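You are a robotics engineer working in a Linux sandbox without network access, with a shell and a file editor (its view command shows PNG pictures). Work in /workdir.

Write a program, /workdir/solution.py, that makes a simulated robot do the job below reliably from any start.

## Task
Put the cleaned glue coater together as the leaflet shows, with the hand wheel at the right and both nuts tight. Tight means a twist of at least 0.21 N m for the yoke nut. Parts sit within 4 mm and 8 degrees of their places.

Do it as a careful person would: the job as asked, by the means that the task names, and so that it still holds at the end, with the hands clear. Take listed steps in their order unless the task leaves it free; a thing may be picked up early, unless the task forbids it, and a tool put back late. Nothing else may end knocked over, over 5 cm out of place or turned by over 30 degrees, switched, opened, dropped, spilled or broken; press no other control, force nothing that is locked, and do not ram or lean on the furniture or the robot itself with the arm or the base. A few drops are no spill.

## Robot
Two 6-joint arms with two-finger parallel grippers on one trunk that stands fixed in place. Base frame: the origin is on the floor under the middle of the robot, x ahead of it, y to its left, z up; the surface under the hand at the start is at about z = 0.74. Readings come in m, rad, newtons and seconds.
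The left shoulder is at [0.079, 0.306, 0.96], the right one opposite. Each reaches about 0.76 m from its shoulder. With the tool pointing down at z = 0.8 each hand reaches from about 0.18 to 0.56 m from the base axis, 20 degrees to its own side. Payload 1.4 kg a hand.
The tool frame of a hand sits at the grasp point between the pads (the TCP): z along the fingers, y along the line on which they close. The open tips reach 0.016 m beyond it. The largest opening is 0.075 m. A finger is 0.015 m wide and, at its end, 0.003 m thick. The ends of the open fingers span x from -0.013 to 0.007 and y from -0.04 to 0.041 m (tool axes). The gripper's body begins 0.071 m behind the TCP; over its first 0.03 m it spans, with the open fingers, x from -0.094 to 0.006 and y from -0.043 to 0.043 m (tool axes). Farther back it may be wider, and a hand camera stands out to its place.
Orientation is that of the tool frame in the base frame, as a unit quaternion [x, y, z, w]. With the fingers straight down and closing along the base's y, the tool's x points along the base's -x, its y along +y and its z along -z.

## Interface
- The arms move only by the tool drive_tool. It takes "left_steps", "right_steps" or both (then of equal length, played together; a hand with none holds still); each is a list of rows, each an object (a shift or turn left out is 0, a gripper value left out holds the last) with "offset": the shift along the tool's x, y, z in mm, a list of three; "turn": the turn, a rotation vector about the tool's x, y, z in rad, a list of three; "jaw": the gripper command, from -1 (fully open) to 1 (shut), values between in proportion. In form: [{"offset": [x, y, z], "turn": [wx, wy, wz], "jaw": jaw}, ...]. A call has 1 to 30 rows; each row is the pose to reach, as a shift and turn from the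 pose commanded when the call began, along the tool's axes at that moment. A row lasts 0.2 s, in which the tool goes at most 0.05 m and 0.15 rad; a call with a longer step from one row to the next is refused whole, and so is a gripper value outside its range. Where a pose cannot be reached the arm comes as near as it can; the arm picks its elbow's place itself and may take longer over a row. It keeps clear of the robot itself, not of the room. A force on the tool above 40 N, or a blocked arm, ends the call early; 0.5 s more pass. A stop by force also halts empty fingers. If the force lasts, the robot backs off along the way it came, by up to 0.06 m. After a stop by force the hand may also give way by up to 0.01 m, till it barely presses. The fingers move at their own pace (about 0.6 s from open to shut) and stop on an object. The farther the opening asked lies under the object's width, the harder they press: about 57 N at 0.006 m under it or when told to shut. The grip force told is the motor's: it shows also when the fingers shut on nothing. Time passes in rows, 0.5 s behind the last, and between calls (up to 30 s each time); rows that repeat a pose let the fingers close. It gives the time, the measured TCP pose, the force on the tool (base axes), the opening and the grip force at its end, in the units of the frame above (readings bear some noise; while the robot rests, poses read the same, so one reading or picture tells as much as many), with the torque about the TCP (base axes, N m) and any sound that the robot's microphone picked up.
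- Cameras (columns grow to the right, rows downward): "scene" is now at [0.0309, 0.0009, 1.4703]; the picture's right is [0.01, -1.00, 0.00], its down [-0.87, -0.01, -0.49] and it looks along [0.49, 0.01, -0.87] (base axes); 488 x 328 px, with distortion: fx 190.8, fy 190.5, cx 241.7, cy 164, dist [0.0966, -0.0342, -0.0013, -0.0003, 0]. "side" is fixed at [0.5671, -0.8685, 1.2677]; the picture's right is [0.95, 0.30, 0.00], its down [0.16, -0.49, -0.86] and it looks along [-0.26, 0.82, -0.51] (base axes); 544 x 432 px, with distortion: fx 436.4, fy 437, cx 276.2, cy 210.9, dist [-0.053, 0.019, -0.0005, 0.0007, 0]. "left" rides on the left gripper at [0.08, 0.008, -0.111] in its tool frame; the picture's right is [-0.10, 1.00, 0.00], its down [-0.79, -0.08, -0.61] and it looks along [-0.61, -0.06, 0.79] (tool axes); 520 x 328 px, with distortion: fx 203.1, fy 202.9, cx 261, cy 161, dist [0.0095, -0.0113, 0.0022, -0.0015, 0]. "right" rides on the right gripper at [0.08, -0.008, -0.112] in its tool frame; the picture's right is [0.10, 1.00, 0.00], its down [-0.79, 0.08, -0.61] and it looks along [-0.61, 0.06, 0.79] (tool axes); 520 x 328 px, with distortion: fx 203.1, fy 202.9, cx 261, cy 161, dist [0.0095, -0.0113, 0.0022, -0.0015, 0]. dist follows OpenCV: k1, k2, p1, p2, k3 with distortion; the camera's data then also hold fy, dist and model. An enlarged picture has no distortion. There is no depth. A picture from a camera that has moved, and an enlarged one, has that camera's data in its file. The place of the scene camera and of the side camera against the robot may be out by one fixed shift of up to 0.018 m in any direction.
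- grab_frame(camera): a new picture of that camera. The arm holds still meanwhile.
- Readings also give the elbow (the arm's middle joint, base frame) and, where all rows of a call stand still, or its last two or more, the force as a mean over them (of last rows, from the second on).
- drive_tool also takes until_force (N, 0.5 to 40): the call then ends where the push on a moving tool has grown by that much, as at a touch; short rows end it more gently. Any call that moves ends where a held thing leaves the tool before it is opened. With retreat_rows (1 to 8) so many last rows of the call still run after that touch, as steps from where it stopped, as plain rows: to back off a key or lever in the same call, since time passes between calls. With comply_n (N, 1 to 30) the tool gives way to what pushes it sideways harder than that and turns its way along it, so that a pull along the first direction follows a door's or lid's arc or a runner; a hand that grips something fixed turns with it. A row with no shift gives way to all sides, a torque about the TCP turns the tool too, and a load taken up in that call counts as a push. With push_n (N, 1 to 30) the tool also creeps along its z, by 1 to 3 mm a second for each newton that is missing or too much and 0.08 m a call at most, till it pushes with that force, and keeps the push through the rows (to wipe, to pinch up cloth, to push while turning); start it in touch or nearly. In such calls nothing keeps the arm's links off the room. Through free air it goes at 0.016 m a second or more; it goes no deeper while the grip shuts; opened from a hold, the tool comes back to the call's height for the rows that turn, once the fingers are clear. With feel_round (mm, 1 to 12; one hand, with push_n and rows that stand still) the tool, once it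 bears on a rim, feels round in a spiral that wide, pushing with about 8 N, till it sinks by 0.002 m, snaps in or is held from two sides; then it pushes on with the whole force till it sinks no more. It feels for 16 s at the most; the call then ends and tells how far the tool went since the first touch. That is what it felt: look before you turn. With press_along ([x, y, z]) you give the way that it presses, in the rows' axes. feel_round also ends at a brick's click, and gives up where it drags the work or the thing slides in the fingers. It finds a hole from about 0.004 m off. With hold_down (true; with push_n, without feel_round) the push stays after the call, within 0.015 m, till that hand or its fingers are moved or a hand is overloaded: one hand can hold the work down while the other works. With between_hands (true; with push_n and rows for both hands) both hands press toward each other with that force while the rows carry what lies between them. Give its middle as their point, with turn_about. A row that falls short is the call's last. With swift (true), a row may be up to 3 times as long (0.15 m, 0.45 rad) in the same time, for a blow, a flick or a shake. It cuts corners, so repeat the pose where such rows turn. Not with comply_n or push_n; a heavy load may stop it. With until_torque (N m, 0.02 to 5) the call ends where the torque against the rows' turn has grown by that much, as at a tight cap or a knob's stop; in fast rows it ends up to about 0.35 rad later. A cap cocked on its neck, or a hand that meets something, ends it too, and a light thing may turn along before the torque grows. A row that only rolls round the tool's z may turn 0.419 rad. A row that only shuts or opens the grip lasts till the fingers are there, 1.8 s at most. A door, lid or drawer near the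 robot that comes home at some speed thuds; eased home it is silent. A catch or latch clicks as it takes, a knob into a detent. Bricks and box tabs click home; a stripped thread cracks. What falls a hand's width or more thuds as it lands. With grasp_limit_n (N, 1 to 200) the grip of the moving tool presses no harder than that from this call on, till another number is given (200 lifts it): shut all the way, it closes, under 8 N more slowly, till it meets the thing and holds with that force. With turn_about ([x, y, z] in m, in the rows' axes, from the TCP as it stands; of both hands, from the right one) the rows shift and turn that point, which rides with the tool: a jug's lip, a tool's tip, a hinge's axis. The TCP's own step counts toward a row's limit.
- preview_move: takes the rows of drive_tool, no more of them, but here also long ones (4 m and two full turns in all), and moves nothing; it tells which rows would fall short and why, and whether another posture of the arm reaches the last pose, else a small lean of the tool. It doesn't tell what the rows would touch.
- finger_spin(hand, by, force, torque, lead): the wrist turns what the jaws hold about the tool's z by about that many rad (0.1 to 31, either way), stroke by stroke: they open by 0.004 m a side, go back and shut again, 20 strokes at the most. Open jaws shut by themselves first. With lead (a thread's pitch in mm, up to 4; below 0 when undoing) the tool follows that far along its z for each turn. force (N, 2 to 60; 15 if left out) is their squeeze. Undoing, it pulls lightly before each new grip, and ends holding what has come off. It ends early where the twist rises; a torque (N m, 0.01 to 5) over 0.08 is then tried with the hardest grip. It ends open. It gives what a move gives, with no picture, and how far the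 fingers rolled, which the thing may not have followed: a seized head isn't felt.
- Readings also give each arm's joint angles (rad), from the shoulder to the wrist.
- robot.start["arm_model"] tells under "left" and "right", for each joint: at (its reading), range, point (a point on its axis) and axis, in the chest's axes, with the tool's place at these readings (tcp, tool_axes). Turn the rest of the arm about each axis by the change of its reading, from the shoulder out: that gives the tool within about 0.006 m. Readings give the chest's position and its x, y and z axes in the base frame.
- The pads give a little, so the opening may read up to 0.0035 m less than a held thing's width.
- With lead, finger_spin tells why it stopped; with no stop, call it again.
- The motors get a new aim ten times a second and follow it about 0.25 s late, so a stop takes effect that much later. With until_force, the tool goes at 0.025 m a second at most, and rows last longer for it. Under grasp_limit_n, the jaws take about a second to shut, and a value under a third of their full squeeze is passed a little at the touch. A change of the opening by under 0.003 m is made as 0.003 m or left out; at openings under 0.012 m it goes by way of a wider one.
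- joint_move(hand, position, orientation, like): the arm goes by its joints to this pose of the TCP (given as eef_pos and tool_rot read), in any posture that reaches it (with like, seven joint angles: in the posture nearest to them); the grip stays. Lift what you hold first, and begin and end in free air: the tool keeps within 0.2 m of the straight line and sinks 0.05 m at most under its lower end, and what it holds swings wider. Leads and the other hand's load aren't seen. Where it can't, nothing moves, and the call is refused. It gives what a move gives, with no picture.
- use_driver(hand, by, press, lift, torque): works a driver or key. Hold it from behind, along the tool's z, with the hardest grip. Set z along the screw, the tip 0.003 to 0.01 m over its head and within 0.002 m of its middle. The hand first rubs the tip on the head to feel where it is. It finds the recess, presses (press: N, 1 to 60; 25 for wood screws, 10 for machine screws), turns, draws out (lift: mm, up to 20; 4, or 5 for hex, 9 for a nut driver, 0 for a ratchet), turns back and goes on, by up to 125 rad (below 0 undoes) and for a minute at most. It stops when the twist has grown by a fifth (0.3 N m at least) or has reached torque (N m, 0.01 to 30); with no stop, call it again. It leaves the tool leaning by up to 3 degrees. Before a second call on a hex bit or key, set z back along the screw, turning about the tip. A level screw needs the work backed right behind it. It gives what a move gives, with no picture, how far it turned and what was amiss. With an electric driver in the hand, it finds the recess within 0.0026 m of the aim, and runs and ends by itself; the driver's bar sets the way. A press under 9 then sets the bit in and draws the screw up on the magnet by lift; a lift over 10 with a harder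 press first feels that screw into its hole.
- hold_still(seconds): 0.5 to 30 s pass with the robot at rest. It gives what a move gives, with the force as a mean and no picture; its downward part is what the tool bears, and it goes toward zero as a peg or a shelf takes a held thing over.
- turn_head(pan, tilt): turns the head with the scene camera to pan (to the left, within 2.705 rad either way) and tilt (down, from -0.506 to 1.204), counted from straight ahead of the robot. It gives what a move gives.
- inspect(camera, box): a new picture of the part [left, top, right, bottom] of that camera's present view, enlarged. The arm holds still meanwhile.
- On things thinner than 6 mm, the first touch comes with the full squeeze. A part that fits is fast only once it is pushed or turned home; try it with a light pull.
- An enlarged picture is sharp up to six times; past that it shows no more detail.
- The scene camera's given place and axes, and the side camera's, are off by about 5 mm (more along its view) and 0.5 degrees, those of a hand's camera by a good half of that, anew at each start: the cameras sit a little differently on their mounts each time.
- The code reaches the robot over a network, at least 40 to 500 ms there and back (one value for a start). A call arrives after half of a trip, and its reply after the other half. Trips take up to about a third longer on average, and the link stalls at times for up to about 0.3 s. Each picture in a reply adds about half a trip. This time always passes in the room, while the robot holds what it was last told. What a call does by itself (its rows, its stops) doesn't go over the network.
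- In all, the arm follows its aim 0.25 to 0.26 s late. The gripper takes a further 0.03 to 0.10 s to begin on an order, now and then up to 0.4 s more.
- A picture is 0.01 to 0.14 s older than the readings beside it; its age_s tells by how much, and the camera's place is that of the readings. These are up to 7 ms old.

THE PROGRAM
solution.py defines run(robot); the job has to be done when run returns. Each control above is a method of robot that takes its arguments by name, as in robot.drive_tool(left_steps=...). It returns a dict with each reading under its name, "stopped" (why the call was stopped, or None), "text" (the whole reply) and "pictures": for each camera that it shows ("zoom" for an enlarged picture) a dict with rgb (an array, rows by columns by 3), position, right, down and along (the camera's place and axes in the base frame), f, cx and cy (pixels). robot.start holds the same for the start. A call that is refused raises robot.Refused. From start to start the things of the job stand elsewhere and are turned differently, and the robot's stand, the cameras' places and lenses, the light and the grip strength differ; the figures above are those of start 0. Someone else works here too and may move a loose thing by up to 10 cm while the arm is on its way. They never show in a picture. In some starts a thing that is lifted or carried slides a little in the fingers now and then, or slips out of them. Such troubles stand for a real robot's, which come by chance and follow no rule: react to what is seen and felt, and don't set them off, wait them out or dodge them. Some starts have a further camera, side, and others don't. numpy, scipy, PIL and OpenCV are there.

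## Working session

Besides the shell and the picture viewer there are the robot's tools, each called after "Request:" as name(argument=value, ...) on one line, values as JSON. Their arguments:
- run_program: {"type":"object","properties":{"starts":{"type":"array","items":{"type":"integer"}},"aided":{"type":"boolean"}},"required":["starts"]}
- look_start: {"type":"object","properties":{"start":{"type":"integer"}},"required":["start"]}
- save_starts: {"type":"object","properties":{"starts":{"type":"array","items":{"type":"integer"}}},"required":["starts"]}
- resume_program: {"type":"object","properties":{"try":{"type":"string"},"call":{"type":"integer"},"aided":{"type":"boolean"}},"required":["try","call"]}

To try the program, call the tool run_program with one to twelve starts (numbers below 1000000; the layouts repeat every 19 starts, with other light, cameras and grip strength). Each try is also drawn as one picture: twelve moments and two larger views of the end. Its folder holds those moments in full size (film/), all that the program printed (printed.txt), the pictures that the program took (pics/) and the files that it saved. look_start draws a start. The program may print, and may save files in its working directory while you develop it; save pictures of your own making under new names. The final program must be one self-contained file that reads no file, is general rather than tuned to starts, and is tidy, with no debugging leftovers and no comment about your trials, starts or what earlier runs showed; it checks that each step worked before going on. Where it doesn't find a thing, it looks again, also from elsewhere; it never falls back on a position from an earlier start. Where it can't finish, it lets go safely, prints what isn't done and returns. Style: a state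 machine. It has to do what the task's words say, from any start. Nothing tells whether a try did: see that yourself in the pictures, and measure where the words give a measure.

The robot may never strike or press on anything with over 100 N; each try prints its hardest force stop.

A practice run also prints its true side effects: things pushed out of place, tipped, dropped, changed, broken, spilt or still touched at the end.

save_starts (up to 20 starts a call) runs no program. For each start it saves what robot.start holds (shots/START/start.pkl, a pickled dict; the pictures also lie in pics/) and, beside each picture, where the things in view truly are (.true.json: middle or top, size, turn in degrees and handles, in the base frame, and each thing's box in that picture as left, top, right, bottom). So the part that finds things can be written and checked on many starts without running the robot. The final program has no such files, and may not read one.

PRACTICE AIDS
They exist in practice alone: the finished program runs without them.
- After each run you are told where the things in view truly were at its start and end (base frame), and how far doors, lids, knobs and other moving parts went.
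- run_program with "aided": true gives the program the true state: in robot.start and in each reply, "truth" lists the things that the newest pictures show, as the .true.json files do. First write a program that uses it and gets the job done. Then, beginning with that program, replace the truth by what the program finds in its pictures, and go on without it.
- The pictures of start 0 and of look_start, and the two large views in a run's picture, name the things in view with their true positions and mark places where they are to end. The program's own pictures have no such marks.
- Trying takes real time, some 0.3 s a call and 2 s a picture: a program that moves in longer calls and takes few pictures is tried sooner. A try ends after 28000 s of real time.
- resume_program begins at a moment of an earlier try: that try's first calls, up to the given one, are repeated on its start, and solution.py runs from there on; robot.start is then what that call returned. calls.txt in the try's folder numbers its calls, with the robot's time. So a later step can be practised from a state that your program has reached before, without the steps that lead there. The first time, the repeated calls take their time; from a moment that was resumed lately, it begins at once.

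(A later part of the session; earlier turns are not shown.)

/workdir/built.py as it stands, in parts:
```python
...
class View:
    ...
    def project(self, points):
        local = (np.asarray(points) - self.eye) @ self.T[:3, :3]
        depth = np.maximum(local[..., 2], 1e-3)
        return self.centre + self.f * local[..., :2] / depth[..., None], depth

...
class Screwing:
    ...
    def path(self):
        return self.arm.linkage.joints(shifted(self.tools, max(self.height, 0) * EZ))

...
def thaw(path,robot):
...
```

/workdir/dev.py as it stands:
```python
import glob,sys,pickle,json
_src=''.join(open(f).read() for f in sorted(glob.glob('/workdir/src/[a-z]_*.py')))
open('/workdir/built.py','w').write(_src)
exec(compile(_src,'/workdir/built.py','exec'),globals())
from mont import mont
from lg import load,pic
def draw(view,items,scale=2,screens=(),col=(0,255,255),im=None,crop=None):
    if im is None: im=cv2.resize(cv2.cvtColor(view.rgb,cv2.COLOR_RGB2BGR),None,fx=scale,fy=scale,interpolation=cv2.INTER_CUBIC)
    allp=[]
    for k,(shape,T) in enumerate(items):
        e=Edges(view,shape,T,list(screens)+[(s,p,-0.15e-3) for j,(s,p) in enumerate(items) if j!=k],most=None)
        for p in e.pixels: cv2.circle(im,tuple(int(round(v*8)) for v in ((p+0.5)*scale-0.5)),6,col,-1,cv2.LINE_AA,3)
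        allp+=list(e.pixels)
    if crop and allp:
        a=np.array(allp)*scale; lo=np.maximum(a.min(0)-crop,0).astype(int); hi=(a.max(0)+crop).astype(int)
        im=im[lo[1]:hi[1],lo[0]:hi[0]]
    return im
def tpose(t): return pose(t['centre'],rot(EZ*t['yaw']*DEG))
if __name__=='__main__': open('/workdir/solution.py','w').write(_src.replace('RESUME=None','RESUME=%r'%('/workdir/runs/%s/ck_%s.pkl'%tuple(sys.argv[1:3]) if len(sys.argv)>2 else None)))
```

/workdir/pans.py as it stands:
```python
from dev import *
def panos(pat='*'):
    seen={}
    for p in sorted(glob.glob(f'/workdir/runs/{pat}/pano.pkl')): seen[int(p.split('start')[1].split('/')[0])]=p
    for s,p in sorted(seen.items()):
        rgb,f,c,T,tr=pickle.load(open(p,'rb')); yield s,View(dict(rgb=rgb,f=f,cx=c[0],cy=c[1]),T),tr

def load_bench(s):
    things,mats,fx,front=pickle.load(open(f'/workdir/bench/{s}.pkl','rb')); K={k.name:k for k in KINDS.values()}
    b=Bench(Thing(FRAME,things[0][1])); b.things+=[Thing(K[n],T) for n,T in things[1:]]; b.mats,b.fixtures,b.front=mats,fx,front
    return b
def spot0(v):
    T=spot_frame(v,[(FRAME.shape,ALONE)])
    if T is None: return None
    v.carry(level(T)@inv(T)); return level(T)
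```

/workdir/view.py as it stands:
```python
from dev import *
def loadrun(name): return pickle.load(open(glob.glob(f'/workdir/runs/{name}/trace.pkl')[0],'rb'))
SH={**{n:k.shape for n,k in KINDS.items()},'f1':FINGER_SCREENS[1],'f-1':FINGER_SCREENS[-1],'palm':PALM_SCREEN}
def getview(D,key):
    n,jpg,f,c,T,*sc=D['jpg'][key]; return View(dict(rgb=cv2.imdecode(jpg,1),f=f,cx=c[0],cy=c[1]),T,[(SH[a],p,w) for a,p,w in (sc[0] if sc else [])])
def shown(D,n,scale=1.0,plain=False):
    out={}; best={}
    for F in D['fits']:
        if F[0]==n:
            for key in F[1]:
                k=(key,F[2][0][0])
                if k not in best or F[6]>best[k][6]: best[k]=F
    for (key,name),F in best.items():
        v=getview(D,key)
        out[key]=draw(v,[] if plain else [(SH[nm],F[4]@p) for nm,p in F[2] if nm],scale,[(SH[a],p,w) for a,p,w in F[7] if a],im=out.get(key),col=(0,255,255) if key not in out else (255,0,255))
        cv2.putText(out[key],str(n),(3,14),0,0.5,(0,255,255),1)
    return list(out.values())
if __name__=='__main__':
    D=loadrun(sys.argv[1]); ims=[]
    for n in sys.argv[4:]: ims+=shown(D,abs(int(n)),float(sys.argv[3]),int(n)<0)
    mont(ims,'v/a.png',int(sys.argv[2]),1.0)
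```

```bash
cd /workdir && cat src/g_measure.py
```

```text
# ---------------------------------------------------------------- measuring with a hand's camera

ALONE = np.eye(4)


def extent(shape, T):
    """The corners of the box round a placed shape."""
    return apply(T, box(*np.c_[shape.low, shape.high].ravel()))


def slid(view, shape, guesses, span, screens, grain=None):
    """Each guess and where it matches best up to span m sideways, the best first; and how fine that is."""
    scale = view.f / norm(view.eye - guesses[0][:3, 3])
    grain = max(grain or min(shape.radius / 22, 2 * MM), 1 / scale)
    outlines = view.outlines(round(scale * grain * 2) / 2)
    matches = [(*outlines.best(view, shape, T, span, screens), T) for T in guesses]
    return [match[1:] for match in sorted(matches, key=lambda m: -m[0])], grain


def locate(view, shape, guesses, span, spread, screens=(), grain=None, tried=3):
    """The best fit of a shape that lies up to span m sideways from one of the guessed poses."""
    matches, grain = slid(view, shape, guesses, span, screens, grain)
    return max((fit([view], [(shape, ALONE)], T, spread, 3 * grain, screens) for T, _ in matches[:tried]),
               key=lambda f: f.score)


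def grounded(bench, kind, T, eye):
    """The pose, moved along the ray from an eye, in which a part touches the table or a mat."""
    ray = unit(T[:3, 3] - eye)
    for share in (1, 1, 0.5):
        T = shifted(T, ray * share * bench.height_of(kind, T) / max(-ray[2], 0.2))
    return T


def identify(view, bench, kind, place, span, screens, tried=6):
    """The best fit of a part that lies in any stance, also on the edge of a mat, near a place."""
    around = place + np.c_[ring(min(kind.shape.radius + 0.3 * span, 0.06), 16), np.zeros(16)]
    rise, leans = (bench.ground(around) - TABLE_Z) / MAT_HEIGHT, [np.eye(3)]
    if 0 < rise.sum() < 16 and not kind.raised:
        across = np.cross(unit(rise @ (around - place)), EZ)
        leans += [rot(across * share * min(MAT_HEIGHT / kind.shape.radius, 0.55)) for share in (0.45, 0.9)]
    guesses = [grounded(bench, kind, pose(place, lean) @ stance, view.eye)
               for lean, stance in itertools.product(leans, kind.stances)]
    matches, grain = slid(view, kind.shape, guesses, span, screens)
    tilt = min(0.1 * (1 if len(leans) > 1 else 0.3), 2 * MM / kind.shape.radius)
    known = prior((5 * MM, 5 * MM, 1.5 * MM), (tilt, tilt, 8 * DEG))
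    starts = [grounded(bench, kind, pose(T[:3, 3], guess[:3, :3]), view.eye) for T, guess in matches[:tried]]
    return max((fit([view], [(kind.shape, ALONE)], T, known, 3 * grain, screens) for T in starts),
               key=lambda f: f.score)


def finger_shift(sights):
    """How far fingers, seen at several openings, stand from where the camera's stated place has them."""
    def settle(shift):
        for reach in np.array([2, 1.3, 0.9, 0.7, 0.7]) * MM:
            information, pull, score = np.eye(3) / (2.5 * MM) ** 2, -shift / (2.5 * MM) ** 2, 0.0
            for (view, gap), s in itertools.product(sights, SIDES):
                wide = reach * view.f / 0.14
                edges = Edges(view, FINGER_ENDS[s], pose(shift + s * gap / 2 * EY), most=None)
                offsets, firm = edges.search(view, wide)
                firm = firm / (1 + (2 * offsets / wide) ** 2) ** 2
                offset = np.take_along_axis(offsets, firm.argmax(1)[:, None], 1)[:, 0]
                near_tip = FINGER_ENDS[s].points[edges.index, 2] > -33 * MM
                weight, slopes = edges.weight / 12 * firm.max(1) * edges.outline * near_tip, edges.rate
                information, pull = information + slopes.T * weight @ slopes, pull + slopes.T * weight @ offset
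                score += weight.sum()
            shift = shift + np.linalg.solve(information, pull)
        return score, shift

    down = sights[0][0].T[:3, 1]
    starts = [(a * EY + b * down) * 2.2 * MM for a in range(-3, 4) for b in range(-2, 3, 2)]
    return max(map(settle, starts), key=lambda found: found[0])[1]


def find_mount(arm):
    """Measures where the camera sits on the gripper, by the outline of the fingers."""
    sights = []
    for opening in (20 * MM, 55 * MM):
        arm.set_jaws(opening)
        tips = box(-30, 6, -opening / MM / 2 - 8, opening / MM / 2 + 8, -20, 16) * MM
        view = arm.look(apply(arm.tool, tips), 5 * MM)
        view.T, view.screens = arm.read_mount, []
        sights.append((view, opening))
    arm.mount = shifted(arm.read_mount, -finger_shift(sights))


def at_tool(spread, frame, tool):
    """The covariance of a tool pose that is known from a sight of the frame."""
    carry = np.eye(6)
    carry[:3, 3:] = np.cross(tool[:3, 3] - frame[:3, 3], np.eye(3))
    return carry @ (spread + np.diag(np.r_[[0.3 * MM] * 3, [0.08 * DEG] * 3] ** 2)) @ carry.T


def lookouts(arm, bench, count=160):
    """Safe postures of all sorts from which the hand's camera sees the whole frame."""
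    random = np.random.default_rng(0)
    corners = extent(FRAME.shape, bench.frame.T)
    tree, middle = cKDTree(bench.cloud()[::4]), corners.mean(0)
    postures = []
    for q in random.uniform((-0.7, -0.2, 0.8, -0.2, 0.9, -1.8), (1.2, 1.1, 2.5, 1.45, 2.25, 1.8), (12000, 6)):
        tool = arm.linkage.read_tool(q)
        if not (0.84 < tool[2, 3] < 1.04 and 0.22 < tool[0, 3] < middle[0] and tool[2, 2] < -0.55
                and -0.45 < arm.linkage.side * tool[1, 3] < 0.1):
            continue
        arm.camera.T = tool @ arm.mount
        body = gripper_corners(tool[None], WIDEST)[0]
        if (0.18 < norm(arm.camera.eye - middle) < 0.46 and body[:, 2].min() > TABLE_Z + 0.1
                and arm.camera.within(arm.camera.project(corners)[0], 0).mean() > 0.8
                and tree.query(body)[0].min() > 0.07
                and not PALM_SCREEN.hides(apply(inv(tool), middle[None]), arm.mount[:3, 3], 0.01)[0]):
            postures.append(q)
        if len(postures) == count:
            break
    return postures


def calibrate(arm, bench, sights=7):
    """Learns an arm's errors from sights of the frame out of the most telling postures."""
    frame, linkage = bench.frame.T, arm.linkage
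    linkage.error, linkage.sightings = 0 * linkage.error, []
    postures = lookouts(arm, bench)
    gains = []
    for q in postures:
        slopes, tool = linkage.sensitivity(q), linkage.tool(q)
        gains.append(slopes.T @ np.linalg.solve(at_tool(np.diag([3e-7] * 3 + [3e-6] * 3), frame, tool), slopes))
    known = np.eye(len(linkage.error))
    for _ in range(min(sights + 6, len(postures))):
        seen = len(linkage.sightings)
        worth = np.linalg.slogdet(known + np.array(gains))[1]
        if seen < 2:
            worth += 300 * np.minimum([linkage.tool(q)[2, 3] for q in postures], 0.98)
        q, gain = postures.pop(worth.argmax()), gains.pop(worth.argmax())
        try:
            arm.follow(arm.route(bench, q, 25 * MM if seen > 1 else 60 * MM))
        except NoWay:
            continue
        if arm.mount is arm.read_mount:
            find_mount(arm)
            arm.set_jaws(WIDEST)
        span = (0.055, 0.035, 0.025, 0.015)[min(seen, 3)]
        view = arm.look(extent(FRAME.shape, frame), span / 2)
        middle = apply(frame, 0.06 * EZ)
        ray = unit(middle - view.eye)
        guesses = [shifted(about(middle, rot(ray * roll * span * 0.8)) @ frame, ray * far * span * 0.35)
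                   for roll in range(-2, 3) for far in (-1, 0, 1)]
        found = locate(view, FRAME.shape, guesses, span, prior(0.03, 0.1))
        found = max(found, fit([view], [(FRAME.shape, ALONE)], found.T, prior(0.03, 0.1), 10 * MM), key=lambda f: f.score)
        note("calibrate", arm.hand, seen, found.share, mm(step_between(frame, found.T)))
        if found.share > 0.42:
            tool = frame @ inv(found.T) @ arm.tool
            linkage.learn(arm.q, tool, at_tool(np.linalg.inv(found.information), frame, tool))
            known += gain
        if len(linkage.sightings) == sights:
            return
    if len(linkage.sightings) < 4:
        raise Trouble(f"the {arm.hand} hand's camera does not find the frame")


def screens_near(bench, thing):
    """The known things near a thing, which may hide it."""
    near = [t for t in bench.things if t is not thing
            and norm(t.place - thing.place) < t.kind.shape.radius + thing.kind.shape.radius + 0.05]
    return [(t.kind.shape, t.T, 0.8 * MM) for t in near]


def sight_frame(arm, bench, views, spread):
    """Corrects the arm's pose and its views by where the frame shows; tells whether it showed."""
    views.append(arm.look(extent(FRAME.shape, bench.frame.T), 0))
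    T, screens, fits = bench.frame.T, screens_near(bench, bench.frame), []
    bodies = [body for body in bench.assembly() if body[0] in (FRAME.shape, YOKE.shape)]
    screens = [s for s in screens if all(s[0] is not shape for shape, _ in bodies)]
    for wide in (spread, 3.5 * MM, 6 * MM):
        fits.append(fit(views, bodies, T, prior(wide, wide / 0.25), 3 * wide, screens))
        if fits[-1].share > 0.56:
            break
    found = max(fits, key=lambda f: f.score)
    note("frame", found.share, mm(step_between(T, found.T)))
    if found.share < 0.43:
        return False
    motion = T @ inv(found.T)
    arm.linkage.drift = motion @ arm.linkage.drift
    for view in views:
        view.carry(motion)
    return True


def find_frame(arm, bench):
    """Measures the frame anew after it has been moved."""
    for attempt in range(3):
        view = arm.look(extent(FRAME.shape, bench.frame.T), 15 * MM)
        guesses = [bench.frame.T @ turn(EZ, a * 3 * DEG) for a in range(-3, 4)]
        found = locate(view, FRAME.shape, guesses, 25 * MM, prior((0.02, 0.02, 0.004), (0.01, 0.01, 0.1)),
                       screens_near(bench, bench.frame))
        note("find frame", found.share, mm(step_between(bench.frame.T, found.T)))
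        if found.share > 0.45:
            return bench.move_frame(found.T)
        for q in lookouts(arm, bench, attempt + 1)[-1:]:
            arm.follow(arm.route(bench, q))
    raise Lost("the frame is not found")


def or_twin(views, kind, found, screens):
    """A part's fit, or that of the part turned over if it shows clearly better."""
    twins = [fit(views, [(kind.shape, ALONE)], T, prior(4 * MM, 3 * DEG), 6 * MM, screens) for T in kind.twins(found.T)]
    return max([found, *twins], key=lambda f: f.score + 0.07 * found.expected * (f is found))


def measure_loose(arm, bench, thing):
    """The pose of the thing in front of the open fingers."""
    kind, screens, known = thing.kind, screens_near(bench, thing), prior(4 * MM, 3 * DEG)
    views, bodies, found = [arm.look(extent(kind.shape, thing.T), 12 * MM)], [(kind.shape, ALONE)], None
    if kind is not FRAME and bench.in_frame(thing.T) and sight_frame(arm, bench, views, 2 * MM):
        found = fit(views[:1], bodies, thing.T, prior(1 * MM, 1.5 * DEG), 3 * MM, screens)
    if not found or found.share < 0.45:
        found = max(locate(views[0], kind.shape, [thing.T], 12 * MM, known, screens),
                    fit(views[:1], bodies, thing.T, known, 8 * MM, screens), key=lambda f: f.score)
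    if kind is not FRAME:
        found = or_twin(views[:1], kind, found, screens)
        if found.share < 0.52:
            other = recognise([arm.look(extent(kind.shape, thing.T), 35 * MM)], bench, thing, 35 * MM)
            found = other if other.share > found.share + 0.1 else found
    note("take", kind.name, found.share, mm(step_between(thing.T, found.T)))
    if found.share < 0.38:
        raise Lost(f"the {kind.name} is not where it was", thing)
    return kind.nearest(found.T, thing.T)


def measure_grip(arm, bench, view, spread):
    """Fits the held part between the fingers, where it may have slid; tells whether it showed."""
    held, tool = arm.held, arm.tool
    held.T, shape, screens = arm.load, held.kind.shape, screens_near(bench, held)

    def loose(by):
        return prior((by, 0.4 * MM, by), (1.2 * DEG, by / 0.025, 1.2 * DEG), tool)

    found = fit([view], [(shape, ALONE)], held.T, loose(spread), 3 * spread, screens)
    if found.share < 0.62:
        slid = [tool @ turn(EY, a * 7 * DEG) @ arm.grip for a in range(-3, 4)]
        other = locate(view, shape, slid, 8 * MM, loose(3 * MM), screens)
        if other.share > found.share + 0.06 and abs((inv(tool) @ other.T - arm.grip)[1, 3]) < 2 * MM:
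            found = other
    note("grip", found.share, found.expected, mm(step_between(arm.grip, inv(tool) @ found.T)))
    if found.share > 0.4 and found.found > 150:
        arm.grip, held.T = inv(tool) @ found.T, found.T
    return found.share > 0.3


def find_in_seat(arm, bench, thing, seat):
    """Where a part that was let go in its seat shows from two or three sides, or None."""
    shape, frame = thing.kind.shape, bench.frame.T
    thing.T = frame @ seat.home(inv(frame) @ thing.T)
    guesses = [shifted(thing.T, h * EZ) for h in np.arange(0, seat.mouth + 8 * MM, 5 * MM)]
    views, best, screens = [], None, screens_near(bench, thing)
    for _ in tour(arm, bench, thing, 5):
        pair = [arm.look(extent(shape, thing.T), 10 * MM)]
        if not sight_frame(arm, bench, pair, 2 * MM):
            continue
        views.append(pair[0])
        if len(views) > 1:
            known = prior(3 * MM, 4 * DEG)
            best = or_twin(views, thing.kind, fit(views, [(shape, ALONE)], thing.T, known, 6 * MM, screens), screens)
            if best.share < 0.6:
                views.append(pair[1])
                starts = [locate(view, shape, guesses, 4 * MM, known, screens).T for view in (views[0], *pair)]
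                best = max([best] + [fit(views, [(shape, ALONE)], T, known, 3 * MM, screens) for T in starts],
                           key=lambda f: f.share * (f.found > 100))
            note("CHECK", thing.kind.name, best.share, best.expected, mm(step_between(inv(frame) @ thing.T, inv(frame) @ best.T)), seat.off(inv(frame) @ best.T))
            if len(views) > 3 or best.share > 0.45 and seat.off(inv(frame) @ best.T) < 1:
                break
    return best.T if best and best.share > 0.4 else None


def recognise(views, bench, thing, span):
    """The best fit of a loose part that may lie in another stance, up to span m from where it was."""
    kind, screens = thing.kind, screens_near(bench, thing)
    starts = [identify(view, bench, kind, thing.place, span, screens).T for view in views] + [thing.T]
    found = max((fit(views, [(kind.shape, ALONE)], T, prior(4 * MM, 3 * DEG), 6 * MM, screens) for T in starts),
                key=lambda f: f.score if f.found > 100 else -np.inf)
    found = or_twin(views, kind, found, screens)
    note("recognise", kind.name, found.share, found.found, mm(step_between(thing.T, kind.nearest(found.T, thing.T))))
    return found


def tour(arm, bench, thing, count):
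    """Takes the hand's camera to one vantage on a thing after the other."""
    for tool in itertools.islice(vantages(arm, bench, thing), count):
        try:
            arm.travel(bench, tool)
        except NoWay:
            continue
        yield


def vantages(arm, bench, thing):
    """Safe tool poses from which the hand's camera sees a thing, the best first and then unlike ones."""
    axes = np.array([rot(EZ * bearing) @ rot(EY * (np.pi - tilt)) @ rot(EZ * roll)
                     for bearing in np.arange(-120, 121, 30) * DEG for tilt in np.arange(5, 70, 15) * DEG
                     for roll in np.arange(-90, 91, 30) * DEG])
    tools = np.concatenate([backed(np.array([pose(thing.place, R) for R in axes]), d) for d in (0.08, 0.13, 0.2)])
    tools = tools[arm.linkage.slack(arm.linkage.joints(tools)) > 0.12]
    if len(tools):
        apart, above = bench.clearance(arm.linkage, tools, WIDEST, bench.cloud())
        tools = tools[np.minimum(apart, above) > 0.023]
    eyes = (tools @ arm.mount)[:, :3, 3]
    points = thing.cloud[::max(1, len(thing.cloud) // 40)]
    others = [(shape, inv(T)) for shape, T, _ in screens_near(bench, thing)]
    merit = -2 * np.linalg.norm(eyes - thing.place, axis=1)
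    for k, eye in enumerate(eyes):
        hidden = [shape.hides(apply(back, points), apply(back, eye)) for shape, back in others]
        merit[k] -= np.mean(np.any(hidden, axis=0))
    ways = unit(eyes - thing.place)
    while np.isfinite(merit).any():
        best = merit.argmax()
        merit[ways @ ways[best] > np.cos(20 * DEG)] = -np.inf
        merit -= 0.6 * np.maximum(ways @ ways[best], 0.4)
        yield tools[best]
```

```bash
cd /workdir && cat src/f_arm.py; cat /tmp/t1.py /tmp/t2.py; ls runs/030_start31 runs/030_start6 | head -40
```

```text
# ---------------------------------------------------------------- moving an arm

NO_PUSH = np.zeros(3)


class Trouble(Exception):
    """A step did not go as it should."""


class Lost(Trouble):
    """A thing is not where it was."""

    def __init__(self, message, thing=None):
        super().__init__(message)
        self.thing = thing


class Slipped(Trouble):
    """The fingers have shut further on what they held."""


class NoWay(Trouble):
    """The arm cannot get where it should go; nothing has moved."""


def box_round(camera, points, margin):
    """The part of a camera's picture that shows these points with a margin (m)."""
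    pixels, depth = camera.project(points)
    spare = (margin * camera.f / depth)[:, None] * (1 + ((pixels - camera.centre) / camera.f) ** 2)
    low, high = (np.clip(p, 0, camera.size) for p in ((pixels - spare).min(0), (pixels + spare).max(0)))
    half = camera.size * max(((high - low) / camera.size).max(), 1 / 6) / 2
    middle = np.clip((low + high) / 2, half, camera.size - half)
    return [int(round(v)) for v in np.r_[middle - half, middle + half]]


def bent(q):
    """Joint angles, drawn in where the elbow is too straight for the robot to follow them."""
    return q + np.maximum(LEAST_BEND - q[..., 2:3], 0) * (0, -0.49, 1, -0.51, 0, 0)


class Arm:
    """An arm with soft, rubbing joints, its gripper and its camera.

    Poses are true ones.  The aims sent to the robot lie beyond them by what
    friction and loads take away, and the links trail the motors by their play.
    """

    STIFFNESS = np.array([80.0, 80.0, 80.0, 10.0, 10.0, 10.0])
    PLAY = np.array([2.4, 0.8, 0.3, 0.1, 1.3, 0.7]) * 1e-3
    LAG = np.array([[-7, -18, -16, -13, -13, -11], [6.5, 20, 10, 13, 12, 10]]) * 1e-3
    PARKED = np.array([-1.05, -0.25, 1.85, 1.05, np.pi / 2, 0.0])

    def __init__(self, robot, hand):
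        self.robot, self.hand = robot, hand
        self.linkage = Linkage(hand)
        self.lag = self.LAG.copy()
        self.opening = WIDEST
        self.held = self.grip = self.aim = self.other = None
        self.push, self.held_gap = NO_PUSH, 0.0
        self.q = self.motors = np.zeros(6)
        self._read(robot.start)
        self.camera = View(robot.start["pictures"][hand])
        self.mount = self.read_mount = inv(self.linkage.read_tool(self.motors)) @ self.camera.T

    def _trail(self, motors):
        self.motors, self.q = motors, np.clip(self.q, motors - self.PLAY, motors + self.PLAY)

    def _read(self, reply):
        self._trail(np.delete(np.array(reply[self.hand + "_joint angles"], float), 2))
        self.gap = float(reply[self.hand + "_finger_gap"])
        self.text = reply["text"]
        self.stopped = reply["stopped"] or ("out of reach" if "hand out of reach" in self.text else None)

    @property
    def tool(self):
        return self.linkage.tool(self.q)

    @property
    def load(self):
        """Pose of the held part."""
        return self.tool @ self.grip

    @property
    def parked(self):
        return np.abs(self.q - self.PARKED).max() < 0.2

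    def _ask(self, control, **arguments):
        try:
            self._read(control(**arguments))
        except self.robot.Refused as refusal:
            raise Trouble(f"a move was refused: {refusal}")
        if self.stopped:
            self.other.aim = None

    def _take_over(self):
        """Makes the commanded pose a known one, as it is not at the start or after a stop of either arm."""
        aim = self.q + self.lag.mean(0) + self._yielding(self.q, NO_PUSH)
        T = self.linkage.read_tool(aim)
        self._ask(self.robot.joint_move, hand=self.hand, position=T[:3, 3].tolist(),
                  orientation=Rotation.from_matrix(T[:3, :3]).as_quat().tolist())
        self.aim, self.push = aim, NO_PUSH

    def _rows(self, aims):
        """Splits a series of joint aims into calls whose rows keep the limits."""
        aims = np.vstack([self.aim, aims])
        while True:
            tools = self.linkage.read_tool(aims)
            steps = inv(tools[:-1]) @ tools[1:]
            long = np.flatnonzero((np.linalg.norm(steps[:, :3, 3], axis=1) > 0.048)
                                  | (np.trace(steps, axis1=1, axis2=2) < 2 + 2 * np.cos(0.145)))
            if not len(long):
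                return [aims[k:k + 30] for k in range(1, len(aims), 30)]
            aims = np.insert(aims, long + 1, (aims[long] + aims[long + 1]) / 2, axis=0)

    def _drive(self, aims, **options):
        jaw = float(np.clip(1 - 2 * self.opening / WIDEST, -1, 1))
        for part in self._rows(np.clip(aims, LIMITS[:, 0] + 0.004, LIMITS[:, 1] - 0.004)):
            back = inv(self.linkage.read_tool(self.aim))
            steps = back @ self.linkage.read_tool(part)
            rows = [{"offset": (T[:3, 3] / MM).tolist(), "turn": rotvec(T).tolist(), "jaw": jaw} for T in steps]
            self._ask(self.robot.drive_tool, **{self.hand + "_steps": rows}, **options)
            self.aim = None if self.stopped else part[-1]
            if self.held and self.gap < self.held_gap - 4 * MM:
                self.held_gap = self.gap
                raise Slipped(f"the {self.held.kind.name} has slipped")
            if self.stopped:
                raise Trouble(f"the {self.hand} arm was stopped: {self.stopped}")

    def _yielding(self, q, push):
        """How far the joints give under the held part's weight and a push (N) through it."""
        T = self.linkage.read_tool(q)
        if self.held:
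            push, T = push + 9.81 * self.held.kind.mass * EZ, T @ self.grip
        return self.linkage.jacobian(q, T[:3, 3])[:3].T @ push / self.STIFFNESS if push.any() else 0.0

    def _lead(self, path, pushes):
        """Drives along a path; gives the way that each joint went last, and from where."""
        if self.aim is None:
            self._take_over()
        around = np.vstack([self.q, path, path[-1]])
        moving = np.ptp(around, axis=0) > 2e-3
        way, since, aims = np.zeros(6), self.q, []
        for k, (q, push) in enumerate(zip(path, pushes)):
            ahead = around[k + 2] - around[k]
            new = np.where(moving & (np.abs(ahead) > 3e-4), np.sign(ahead), way)
            since, way = np.where(new * way < 0, around[k], since), new
            aims.append(q + self.lag.mean(0) + way * (self.lag[1] - self.lag[0]) / 2 + self._yielding(q, push))
        self.push = pushes[-1]
        self._drive(aims + aims[-1:])
        self.q = np.clip(since, self.motors - self.PLAY, self.motors + self.PLAY)
        return way, since

    def follow(self, path, pushes=None):
        """Takes the joints through a row of angles each; without pushes it learns their lag."""
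        path = bent(np.asarray(path))
        if pushes is not None:
            self._lead(path, pushes)
            return
        for rows in (path, path[-1:]):
            way, since = self._lead(rows, np.zeros((len(rows), 3)))
            if norm(self.linkage.tool(path[-1])[:3, 3] - self.tool[:3, 3]) < 15 * MM:
                short = np.clip(path[-1] - self.q, -0.012, 0.012) * (way * (path[-1] - since) > 3e-3)
                self.lag += short * np.where(np.array([[-1], [1]]) == way, 0.55, 0.2)
                self.lag = np.clip(self.lag, self.LAG - 0.022, self.LAG + 0.022)
                return
        raise Trouble(f"something is in the {self.hand} arm's way")

    def _line(self, poses, pace, least):
        """Joint angles along straight lines through the poses, and how far along each row is."""
        way, along = [], []
        for k, (A, B) in enumerate(zip([self.tool, *poses], poses)):
            step = step_between(A, B)
            count = int(max(norm(step[:3]) / pace, 0.15 * norm(step[3:]) / pace, least[k])) + 1
            way += [nudged(A, step * (n + 1) / count) for n in range(count)]
            along += [k + (n + 1) / count for n in range(count)]
        path = self.linkage.joints(np.array(way))
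        if self.linkage.slack(path).min() < min(-0.035, self.linkage.slack(self.q) - 0.01):
            raise NoWay(f"the {self.hand} arm cannot reach where it should go")
        return path, along

    def move(self, *poses, pace=8 * MM):
        """Moves the tool through free air, along straight lines through the poses."""
        self.follow(self._line(poses, pace, [0] * len(poses))[0])

    def press(self, *stages, pace=3 * MM):
        """Moves the tool where it may touch; each stage is a pose and the push (N) to have there."""
        pushes = np.vstack([self.push] + [push for _, push in stages])
        path, along = self._line([T for T, _ in stages], pace, np.linalg.norm(np.diff(pushes, axis=0), axis=1))
        self.follow(path, np.transpose([np.interp(along, range(len(pushes)), p) for p in pushes.T]))

    def relax(self):
        """Stops pressing, and stays where it is."""
        self.press((self.tool, NO_PUSH))

    def settle(self, T, within=1.2 * MM):
        """Works off what a move has left between the tool and a pose."""
        for _ in range(3):
            miss = step_between(self.tool, T)
            if norm(miss[:3]) < within and norm(miss[3:]) < within / 0.08:
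                break
            self.move(T)

    def set_jaws(self, opening, limit=200):
        """Moves the fingers, which press with the limit (N) at most."""
        self.opening = opening
        if self.aim is None:
            self._take_over()
        self._drive([self.aim] * 3, grasp_limit_n=limit)

    def twist(self, point, way):
        """The torque about the upright through a point that the joints' give tells, after a move this way."""
        given = self.aim - self.q - self.lag.mean(0) - way * (self.lag[1] - self.lag[0]) / 2
        noise = np.array([0.4, 0.6, 0.6, 0.05, 0.05, 0.04])
        slopes = self.linkage.jacobian(self.q, self.linkage.read_tool(self.q)[:3] @ inv(self.tool) @ np.r_[point, 1])
        slopes = slopes / noise
        known = np.diag(np.array([5.0, 5.0, 5.0, 0.15, 0.15, 1.0]) ** -2)
        return np.linalg.solve(slopes @ slopes.T + known, slopes @ (given * self.STIFFNESS / noise))[5]

    def look(self, points, margin):
        """An enlarged picture of these points."""
        self.camera.T = self.tool @ self.mount
        picture = self.robot.inspect(camera=self.hand, box=box_round(self.camera, points, margin))
        picture = picture["pictures"]["zoom"]
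        self._trail(self.linkage.read_joints(camera_pose(picture) @ inv(self.read_mount)))
        return View(picture, self.tool @ self.mount, gripper_screens(self.tool, self.gap))

    def _room(self, bench, path, cloud, tree, wanted):
        """The least room that gripper, arm and held part have at each row of a path."""
        tools = self.linkage.tool(np.asarray(path))
        gap = self.gap if self.held else max(self.gap, self.opening)
        apart, above = bench.clearance(self.linkage, tools, gap, cloud)
        if wanted > Field.FAR:
            apart = np.where(apart < Field.FAR - MM, apart, tree.query(gripper_corners(tools, gap))[0].min(1))
        room = np.minimum(apart, above)
        if self.held:
            points = self.held.kind.cloud[::max(1, len(self.held.kind.cloud) // 250)]
            points = np.array([apply(T @ self.grip, points) for T in tools])
            apart = tree.query(points, distance_upper_bound=0.03)[0] - 2 * MM
            room = np.minimum(room, np.minimum(apart, points[..., 2] - bench.ground(points)).min(1))
        return room

    def _lifted(self, q, height, tuck):
        """A posture like q with the tool at least so high, and drawn toward the shoulder."""
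        T = self.linkage.tool(q)
        inward = unit((self.linkage.shoulder - T[:3, 3]) * (1, 1, 0))
        q = bent(self.linkage.joints(shifted(T, max(height - T[2, 3], 0) * EZ + tuck * inward)))
        return np.clip(q, LIMITS[:, 0] + 0.05, LIMITS[:, 1] - 0.05)

    def _spaced(self, postures):
        """Rows of joint angles that lead through the postures, slower at both ends."""
        path = [postures[0]]
        for a, b in zip(postures, postures[1:]):
            step = step_between(self.linkage.read_tool(a), self.linkage.read_tool(b))
            size = max(norm(step[:3]) / 0.028, np.abs(b - a).max() / 0.11)
            path += list(np.linspace(a, b, int(np.ceil(size)) + 1)[1:])
        if len(path) > 1:
            path[1:1] = [0.65 * path[0] + 0.35 * path[1]]
            path[-1:-1] = [path[-1] + share * (path[-2] - path[-1]) for share in (0.45, 0.15)]

    def route(self, bench, goal, wanted=22 * MM):
        """The lowest way to a posture that keeps the wanted room, or else the roomiest."""
        cloud = bench.cloud([self.held])
        tree = cKDTree(cloud[::2], balanced_tree=False)
        ends = self._room(bench, [self.q, goal], cloud, tree, wanted) - 1.5 * MM
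        places = [self.linkage.tool(q)[:3, 3] for q in (self.q, goal)]
        best, least = None, -np.inf
        for tuck, height in itertools.product((0, 0.06, 0.14), (0, 0.84, 0.88, 0.92, 0.96, 1.0, 1.05)):
            ups = [[self._lifted(q, height, t) for t in (0, tuck)] for q in (self.q, goal)]
            path = self._spaced([self.q, *ups[0], *ups[1][::-1], goal])
            tips = self.linkage.tool(path)[:, :3, 3]
            need = np.min([end + 0.25 * np.linalg.norm(tips - p, axis=1) for end, p in zip(ends, places)], 0)
            spare = (self._room(bench, path, cloud, tree, wanted) - np.minimum(need, wanted)).min()
            if spare > least:
                best, least = path, spare
            if least >= 0:
                break
        if least < -0.6 * wanted:
            raise NoWay(f"the {self.hand} arm finds no free way")
        return best

    def travel(self, bench, T):
        if norm(T[:3, 3] - self.tool[:3, 3]) > 0.06 or angle_between(T, self.tool) > 20 * DEG:
            self.linkage.drift = np.eye(4)
        self.follow(self.route(bench, self.linkage.joints(T)))

    def rise(self):
        """Parks the arm by a way high above the table."""
        self.follow(self._spaced([self.q, self._lifted(self.q, 1.02, 0), self.PARKED]))

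    def park(self, bench):
        self.linkage.drift = np.eye(4)
        if not self.parked:
            try:
                self.follow(self.route(bench, self.PARKED))
            except NoWay:
                self.rise()

    def withdraw(self, by=STAND_OFF):
        """Takes the empty fingers back the way they came, or else upward."""
        for T in (backed(self.tool, by), shifted(backed(self.tool, by / 2), by / 2 * EZ), backed(self.tool, by / 2)):
            try:
                return self.move(T)
            except NoWay:
                continue
import sys; sys.path.insert(0,'/workdir')
from view import *
import resource
LOG['f']=sys.stdout
for run,ck,n in (('030_start1',867,871),('030_start3',948,952),('030_start3',1030,1034),('030_start9',795,799),('030_start6',1749,1754)):
    job,st,_=thaw(f'runs/{run}/ck_{ck}.pkl',None); D=loadrun(run)
    keys=[F[1] for F in D['fits'] if F[0]==n and len(F[1])==2][0]
    th=job.thing if st is State.INSPECT else job.bench.loose(NUT)[0]
    f=recognise([getview(D,k) for k in keys],job.bench,th,30*MM); th.T=f.T; print(f.T[:3,3],f.T[:3,2])
    t0=time.time(); legs,w=plan(job.bench,job.linkages,th,job.open_seats()); print(legs and len(legs),w,time.time()-t0, norm(th.place[:2]-job.linkages[0].shoulder[:2]))
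    if not legs:
        r=plan_rake(job.bench,job.linkages,th); print('rake',r and (r[2]/MM))
print(resource.getrusage(0).ru_maxrss/1024)
import sys; sys.path.insert(0,'/workdir')
from view import *
job,st,_=thaw(f'runs/030_start6/ck_1749.pkl',None); b=job.bench; L=job.linkages
th=b.loose(NUT)[0]; th.T=pose((0.678,-0.2,0.7545),swing(EZ,unit((0.591,0.807,0))))
print(len(NUT.grips.G),len(NUT.stances), [T[:2,3] for T in b.mats])
fx=b.fixtures; d=np.linalg.norm(fx-th.place,axis=1); print(fx[d.argmin()],d.min())
s=Station(b,L,NUT,th.T,b.cloud([th])); print(np.isfinite(s.scores).sum((1,2)), s.scores.max())
for _ in range(300):
    g=np.argsort(-s.best()[0])[:60]
    if s.check(0,g): break
print(_,np.isfinite(s.scores).sum((1,2)), s.scores.max(), s.checked.sum())
w=fx[(fx[:,2]<0.745)&(np.abs(fx[:,1]+0.2)<0.12)]; print(w[::3,:2])
runs/030_start31:
calls.txt
ck_0.pkl
ck_1005.pkl
ck_1007.pkl
ck_1040.pkl
ck_1042.pkl
ck_1075.pkl
ck_1077.pkl
ck_109.pkl
ck_1110.pkl
ck_1112.pkl
ck_1145.pkl
ck_1147.pkl
ck_117.pkl
ck_1180.pkl
ck_1182.pkl
ck_1215.pkl
ck_1217.pkl
ck_1250.pkl
ck_1252.pkl
ck_1285.pkl
ck_1287.pkl
ck_135.pkl
ck_142.pkl
ck_153.pkl
ck_172.pkl
ck_179.pkl
ck_18.pkl
ck_186.pkl
ck_205.pkl
ck_212.pkl
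ck_222.pkl
ck_243.pkl
ck_252.pkl
ck_262.pkl
ck_285.pkl
ck_292.pkl
ck_303.pkl
ck_325.pkl
```

```bash
cd /workdir && cat view.py ed.py det.py detall.sh; grep -n "candidate\|STATE\|TROUBLE\|found" runs/030_start31/notes.txt | awk -F: '$1>0' | awk '{split($1,a,":"); if (a[2]>=815 && a[2]<=900) print}' | head -60
```

```text
from dev import *
def loadrun(name): return pickle.load(open(glob.glob(f'/workdir/runs/{name}/trace.pkl')[0],'rb'))
SH={**{n:k.shape for n,k in KINDS.items()},'f1':FINGER_SCREENS[1],'f-1':FINGER_SCREENS[-1],'palm':PALM_SCREEN}
def getview(D,key):
    n,jpg,f,c,T,*sc=D['jpg'][key]; return View(dict(rgb=cv2.imdecode(jpg,1),f=f,cx=c[0],cy=c[1]),T,[(SH[a],p,w) for a,p,w in (sc[0] if sc else [])])
def shown(D,n,scale=1.0,plain=False):
    out={}; best={}
    for F in D['fits']:
        if F[0]==n:
            for key in F[1]:
                k=(key,F[2][0][0])
                if k not in best or F[6]>best[k][6]: best[k]=F
    for (key,name),F in best.items():
        v=getview(D,key)
        out[key]=draw(v,[] if plain else [(SH[nm],F[4]@p) for nm,p in F[2] if nm],scale,[(SH[a],p,w) for a,p,w in F[7] if a],im=out.get(key),col=(0,255,255) if key not in out else (255,0,255))
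        cv2.putText(out[key],str(n),(3,14),0,0.5,(0,255,255),1)
    return list(out.values())
if __name__=='__main__':
    D=loadrun(sys.argv[1]); ims=[]
    for n in sys.argv[4:]: ims+=shown(D,abs(int(n)),float(sys.argv[3]),int(n)<0)
    mont(ims,'v/a.png',int(sys.argv[2]),1.0)
def sub(p,*pairs):
    p='/workdir/src/'+p.removesuffix('.py')+'.py'; s=open(p).read()
    for a,b in pairs:
        assert s.count(a)==1,(p,s.count(a),a)
        s=s.replace(a,b)
    open(p,'w').write(s)
def between(p,a,b,new):
    p='/workdir/src/'+p.removesuffix('.py')+'.py'; s=open(p).read(); i=s.index(a); j=s.index(b,i) if b else len(s)
    open(p,'w').write(s[:i]+new+s[j:])
from pans import *
import dev
verbose='-v' in sys.argv; want=[int(a) for a in sys.argv[1:] if a.isdigit()]
if verbose: LOG['f']=sys.stdout
for s,v,tr in panos():
    if want and s not in want: continue
    t0=time.time(); F=spot0(v)
    if F is None: print(s,'NO FRAME'); continue
    b=Bench(Thing(FRAME,F)); b.mats=spot_mats(v,F); t1=time.time()
    sc=Scan(v,b); b.front=sc.table_edge(); sc.add_missing(); W=sc.walls(); t2=time.time()
    TF=tp([t for t in tr if t['name']=='coater frame'][0])[1]; M=F@inv(level(TF))
    out=[]
    for t in tr:
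        k=KINDS.get(t['name'])
        if k in (None,FRAME): continue
        e=[norm(apply(x.T,(k.shape.low+k.shape.high)/2)-apply(M,np.array(t['centre'])))/MM for x in b.things if x.kind is k]
        if min(e,default=99)>7: out.append(f"{t['name']} {min(e,default=99):.0f} at {t['centre']} tilt {t['tilt']}")
    print(s,'frame %.1f deg'%(wrap(yaw_of(F)-yaw_of(TF))/DEG),'front %.0f mm %.1f deg'%(1000*b.inside(b.mats[0][:3,3]),(np.arctan2(b.front[1],b.front[0])-yaw_of(b.mats[0]))/DEG),len(b.things),'t %.0f %.0f'%(t1-t0,t2-t1),out,flush=True)
    im=draw(v,[(t.kind.shape,t.T) for t in b.things]+[(MAT,m) for m in b.mats],1)
    for p in v.project(W[W[:,2]<.745])[0]: cv2.circle(im,tuple(p.astype(int)),3,(0,0,255),-1)
    y=np.array([-.5,.5]); L=v.project(np.c_[(-b.front[2]-b.front[1]*y)/b.front[0],y,[.74,.74]])[0].astype(int); cv2.line(im,tuple(L[0]),tuple(L[1]),(255,0,0),2)
    cv2.imwrite(f'v/det{s}.png',im); cv2.imwrite(f'v/odd{s}.png',(sc.odd*255).astype(np.uint8))
(OMP_NUM_THREADS=1 python3 det.py -v 0 1 4 9 11 18 21 22 24 > /tmp/d1 2>&1 &  OMP_NUM_THREADS=1 python3 det.py -v 25 26 27 29 31 32 33 34 35 > /tmp/d2 2>&1; wait); cat /tmp/d1 /tmp/d2 | grep -v -E "candidate|spot frame| mat " | awk '/found/{m=0; for(i=1;i<=NF;i++) if($i ~ /^[01]\.[0-9]+$/){m=$i;break}; if(m<0.75) printf "%s %s; ",$3,m; next} {print}'
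543:819 STATE FIT
546:820 TROUBLE the nut has slipped
547:820 STATE RECOVER
548:824 STATE CHOOSE
549:824 STATE SEARCH
551:838   candidate nut 0.5 0.33 0.67 0.34 [0.623 0.354 0.761]
552:838   candidate nut 0.5 0.34 0.68 0.35 [0.626 0.303 0.761]
553:838   candidate nut 0.57 0.35 0.65 0.2 [0.622 0.376 0.76 ]
554:838   candidate nut 0.44 0.29 0.41 0.09 [0.472 0.423 0.76 ]
555:838   candidate nut 0.64 0.41 0.66 0.19 [0.627 0.289 0.76 ]
556:838   candidate nut 0.46 0.32 0.39 0.12 [0.553 0.428 0.76 ]
557:838   candidate nut 0.49 0.33 0.69 0.36 [0.624 0.342 0.76 ]
558:838   candidate nut 0.37 0.25 0.34 0.09 [0.483 0.265 0.76 ]
559:838   candidate nut 0.64 0.41 0.66 0.19 [0.627 0.289 0.76 ]
560:838   candidate nut 0.28 0.21 0.25 0.11 [0.546 0.269 0.76 ]
561:838   candidate nut 0.49 0.32 0.69 0.36 [0.624 0.344 0.76 ]
562:838   candidate nut 0.41 0.23 0.44 0.08 [0.471 0.419 0.761]
563:838 found nut 0.64 [0.627 0.289 0.76 ]
564:838 STATE CHOOSE
565:838 STATE INSPECT
567:842 TROUBLE the nut is not where it was
568:842 STATE RECOVER
569:844 STATE CHOOSE
570:844 STATE SEARCH
572:858   candidate nut 0.49 0.33 0.68 0.35 [0.625 0.328 0.76 ]
573:858   candidate nut 0.5 0.34 0.66 0.34 [0.623 0.356 0.761]
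574:858   candidate nut 0.49 0.41 0.64 0.19 [0.627 0.286 0.76 ]
575:858   candidate nut 0.56 0.34 0.65 0.19 [0.622 0.376 0.76 ]
576:858   candidate nut 0.49 0.33 0.68 0.35 [0.625 0.328 0.76 ]
577:858   candidate nut 0.45 0.28 0.41 0.09 [0.472 0.423 0.76 ]
578:858   candidate nut 0.4 0.26 0.39 0.11 [0.554 0.428 0.76 ]
579:858   candidate nut 0.39 0.26 0.33 0.06 [0.483 0.264 0.76 ]
580:858   candidate nut 0.36 0.23 0.33 0.08 [0.55  0.264 0.76 ]
581:858   candidate nut 0.49 0.41 0.64 0.19 [0.627 0.286 0.76 ]
582:858   candidate nut 0.42 0.24 0.44 0.09 [0.471 0.419 0.761]
583:858   candidate nut 0.33 0.32 0.66 0.34 [0.626 0.313 0.76 ]
584:858 found nut 0.56 [0.622 0.376 0.76 ]
585:858 STATE CHOOSE
586:858 STATE INSPECT
588:864 TROUBLE the nut is not where it was
589:864 STATE RECOVER
590:866 STATE CHOOSE
591:866 STATE SEARCH
593:879   candidate nut 0.5 0.33 0.68 0.35 [0.625 0.32  0.76 ]
594:879   candidate nut 0.35 0.34 0.68 0.35 [0.623 0.355 0.761]
595:879   candidate nut 0.48 0.4 0.64 0.19 [0.627 0.286 0.76 ]
596:879   candidate nut 0.42 0.34 0.66 0.19 [0.622 0.376 0.761]
597:879   candidate nut 0.44 0.28 0.42 0.09 [0.472 0.423 0.76 ]
598:879   candidate nut 0.44 0.3 0.4 0.11 [0.553 0.428 0.76 ]
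599:879   candidate nut 0.39 0.25 0.34 0.07 [0.483 0.264 0.76 ]
600:879   candidate nut 0.31 0.2 0.3 0.08 [0.551 0.268 0.761]
601:879   candidate nut 0.48 0.4 0.64 0.19 [0.627 0.286 0.76 ]
602:879   candidate nut 0.42 0.24 0.44 0.08 [0.471 0.419 0.761]
603:879   candidate nut 0.39 0.32 0.62 0.17 [0.621 0.378 0.76 ]
604:879   candidate nut 0.48 0.32 0.68 0.35 [0.624 0.341 0.76 ]
605:899 STATE CHOOSE
606:899 TROUBLE no nut is in sight
607:899 STATE RECOVER
```

```bash
cd /workdir && cat > /tmp/t3.py <<'E'
import sys; sys.path.insert(0,'/workdir')
from view import *
D=loadrun('030_start31'); job,st,_=thaw('runs/030_start31/ck_824.pkl',None); b=job.bench
key=[k for k,v in D['jpg'].items() if v[0]==838][0]; v=getview(D,key)
im=cv2.cvtColor(v.rgb,cv2.COLOR_RGB2BGR).copy(); print(im.shape)
p=v.project(np.array([[0.45,0.52,0.75],[0.72,0.15,0.78],[0.72,0.52,0.78],[0.40,0.15,0.75]]))[0]; lo,hi=p.min(0).astype(int),p.max(0).astype(int)
im2=cv2.resize(im,None,fx=3,fy=3,interpolation=cv2.INTER_CUBIC); raw=im2.copy()
for q in v.project(b.fixtures)[0]: cv2.circle(im2,tuple(((q+.5)*3).astype(int)),1,(255,0,0),-1)
c=lambda i:i[lo[1]*3:hi[1]*3,lo[0]*3:hi[0]*3]
cv2.imwrite('v/a.png',np.vstack([c(raw),c(im2)]))
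E
OMP_NUM_THREADS=1 python3 /tmp/t3.py
```

```text
(941, 1842, 3)
```

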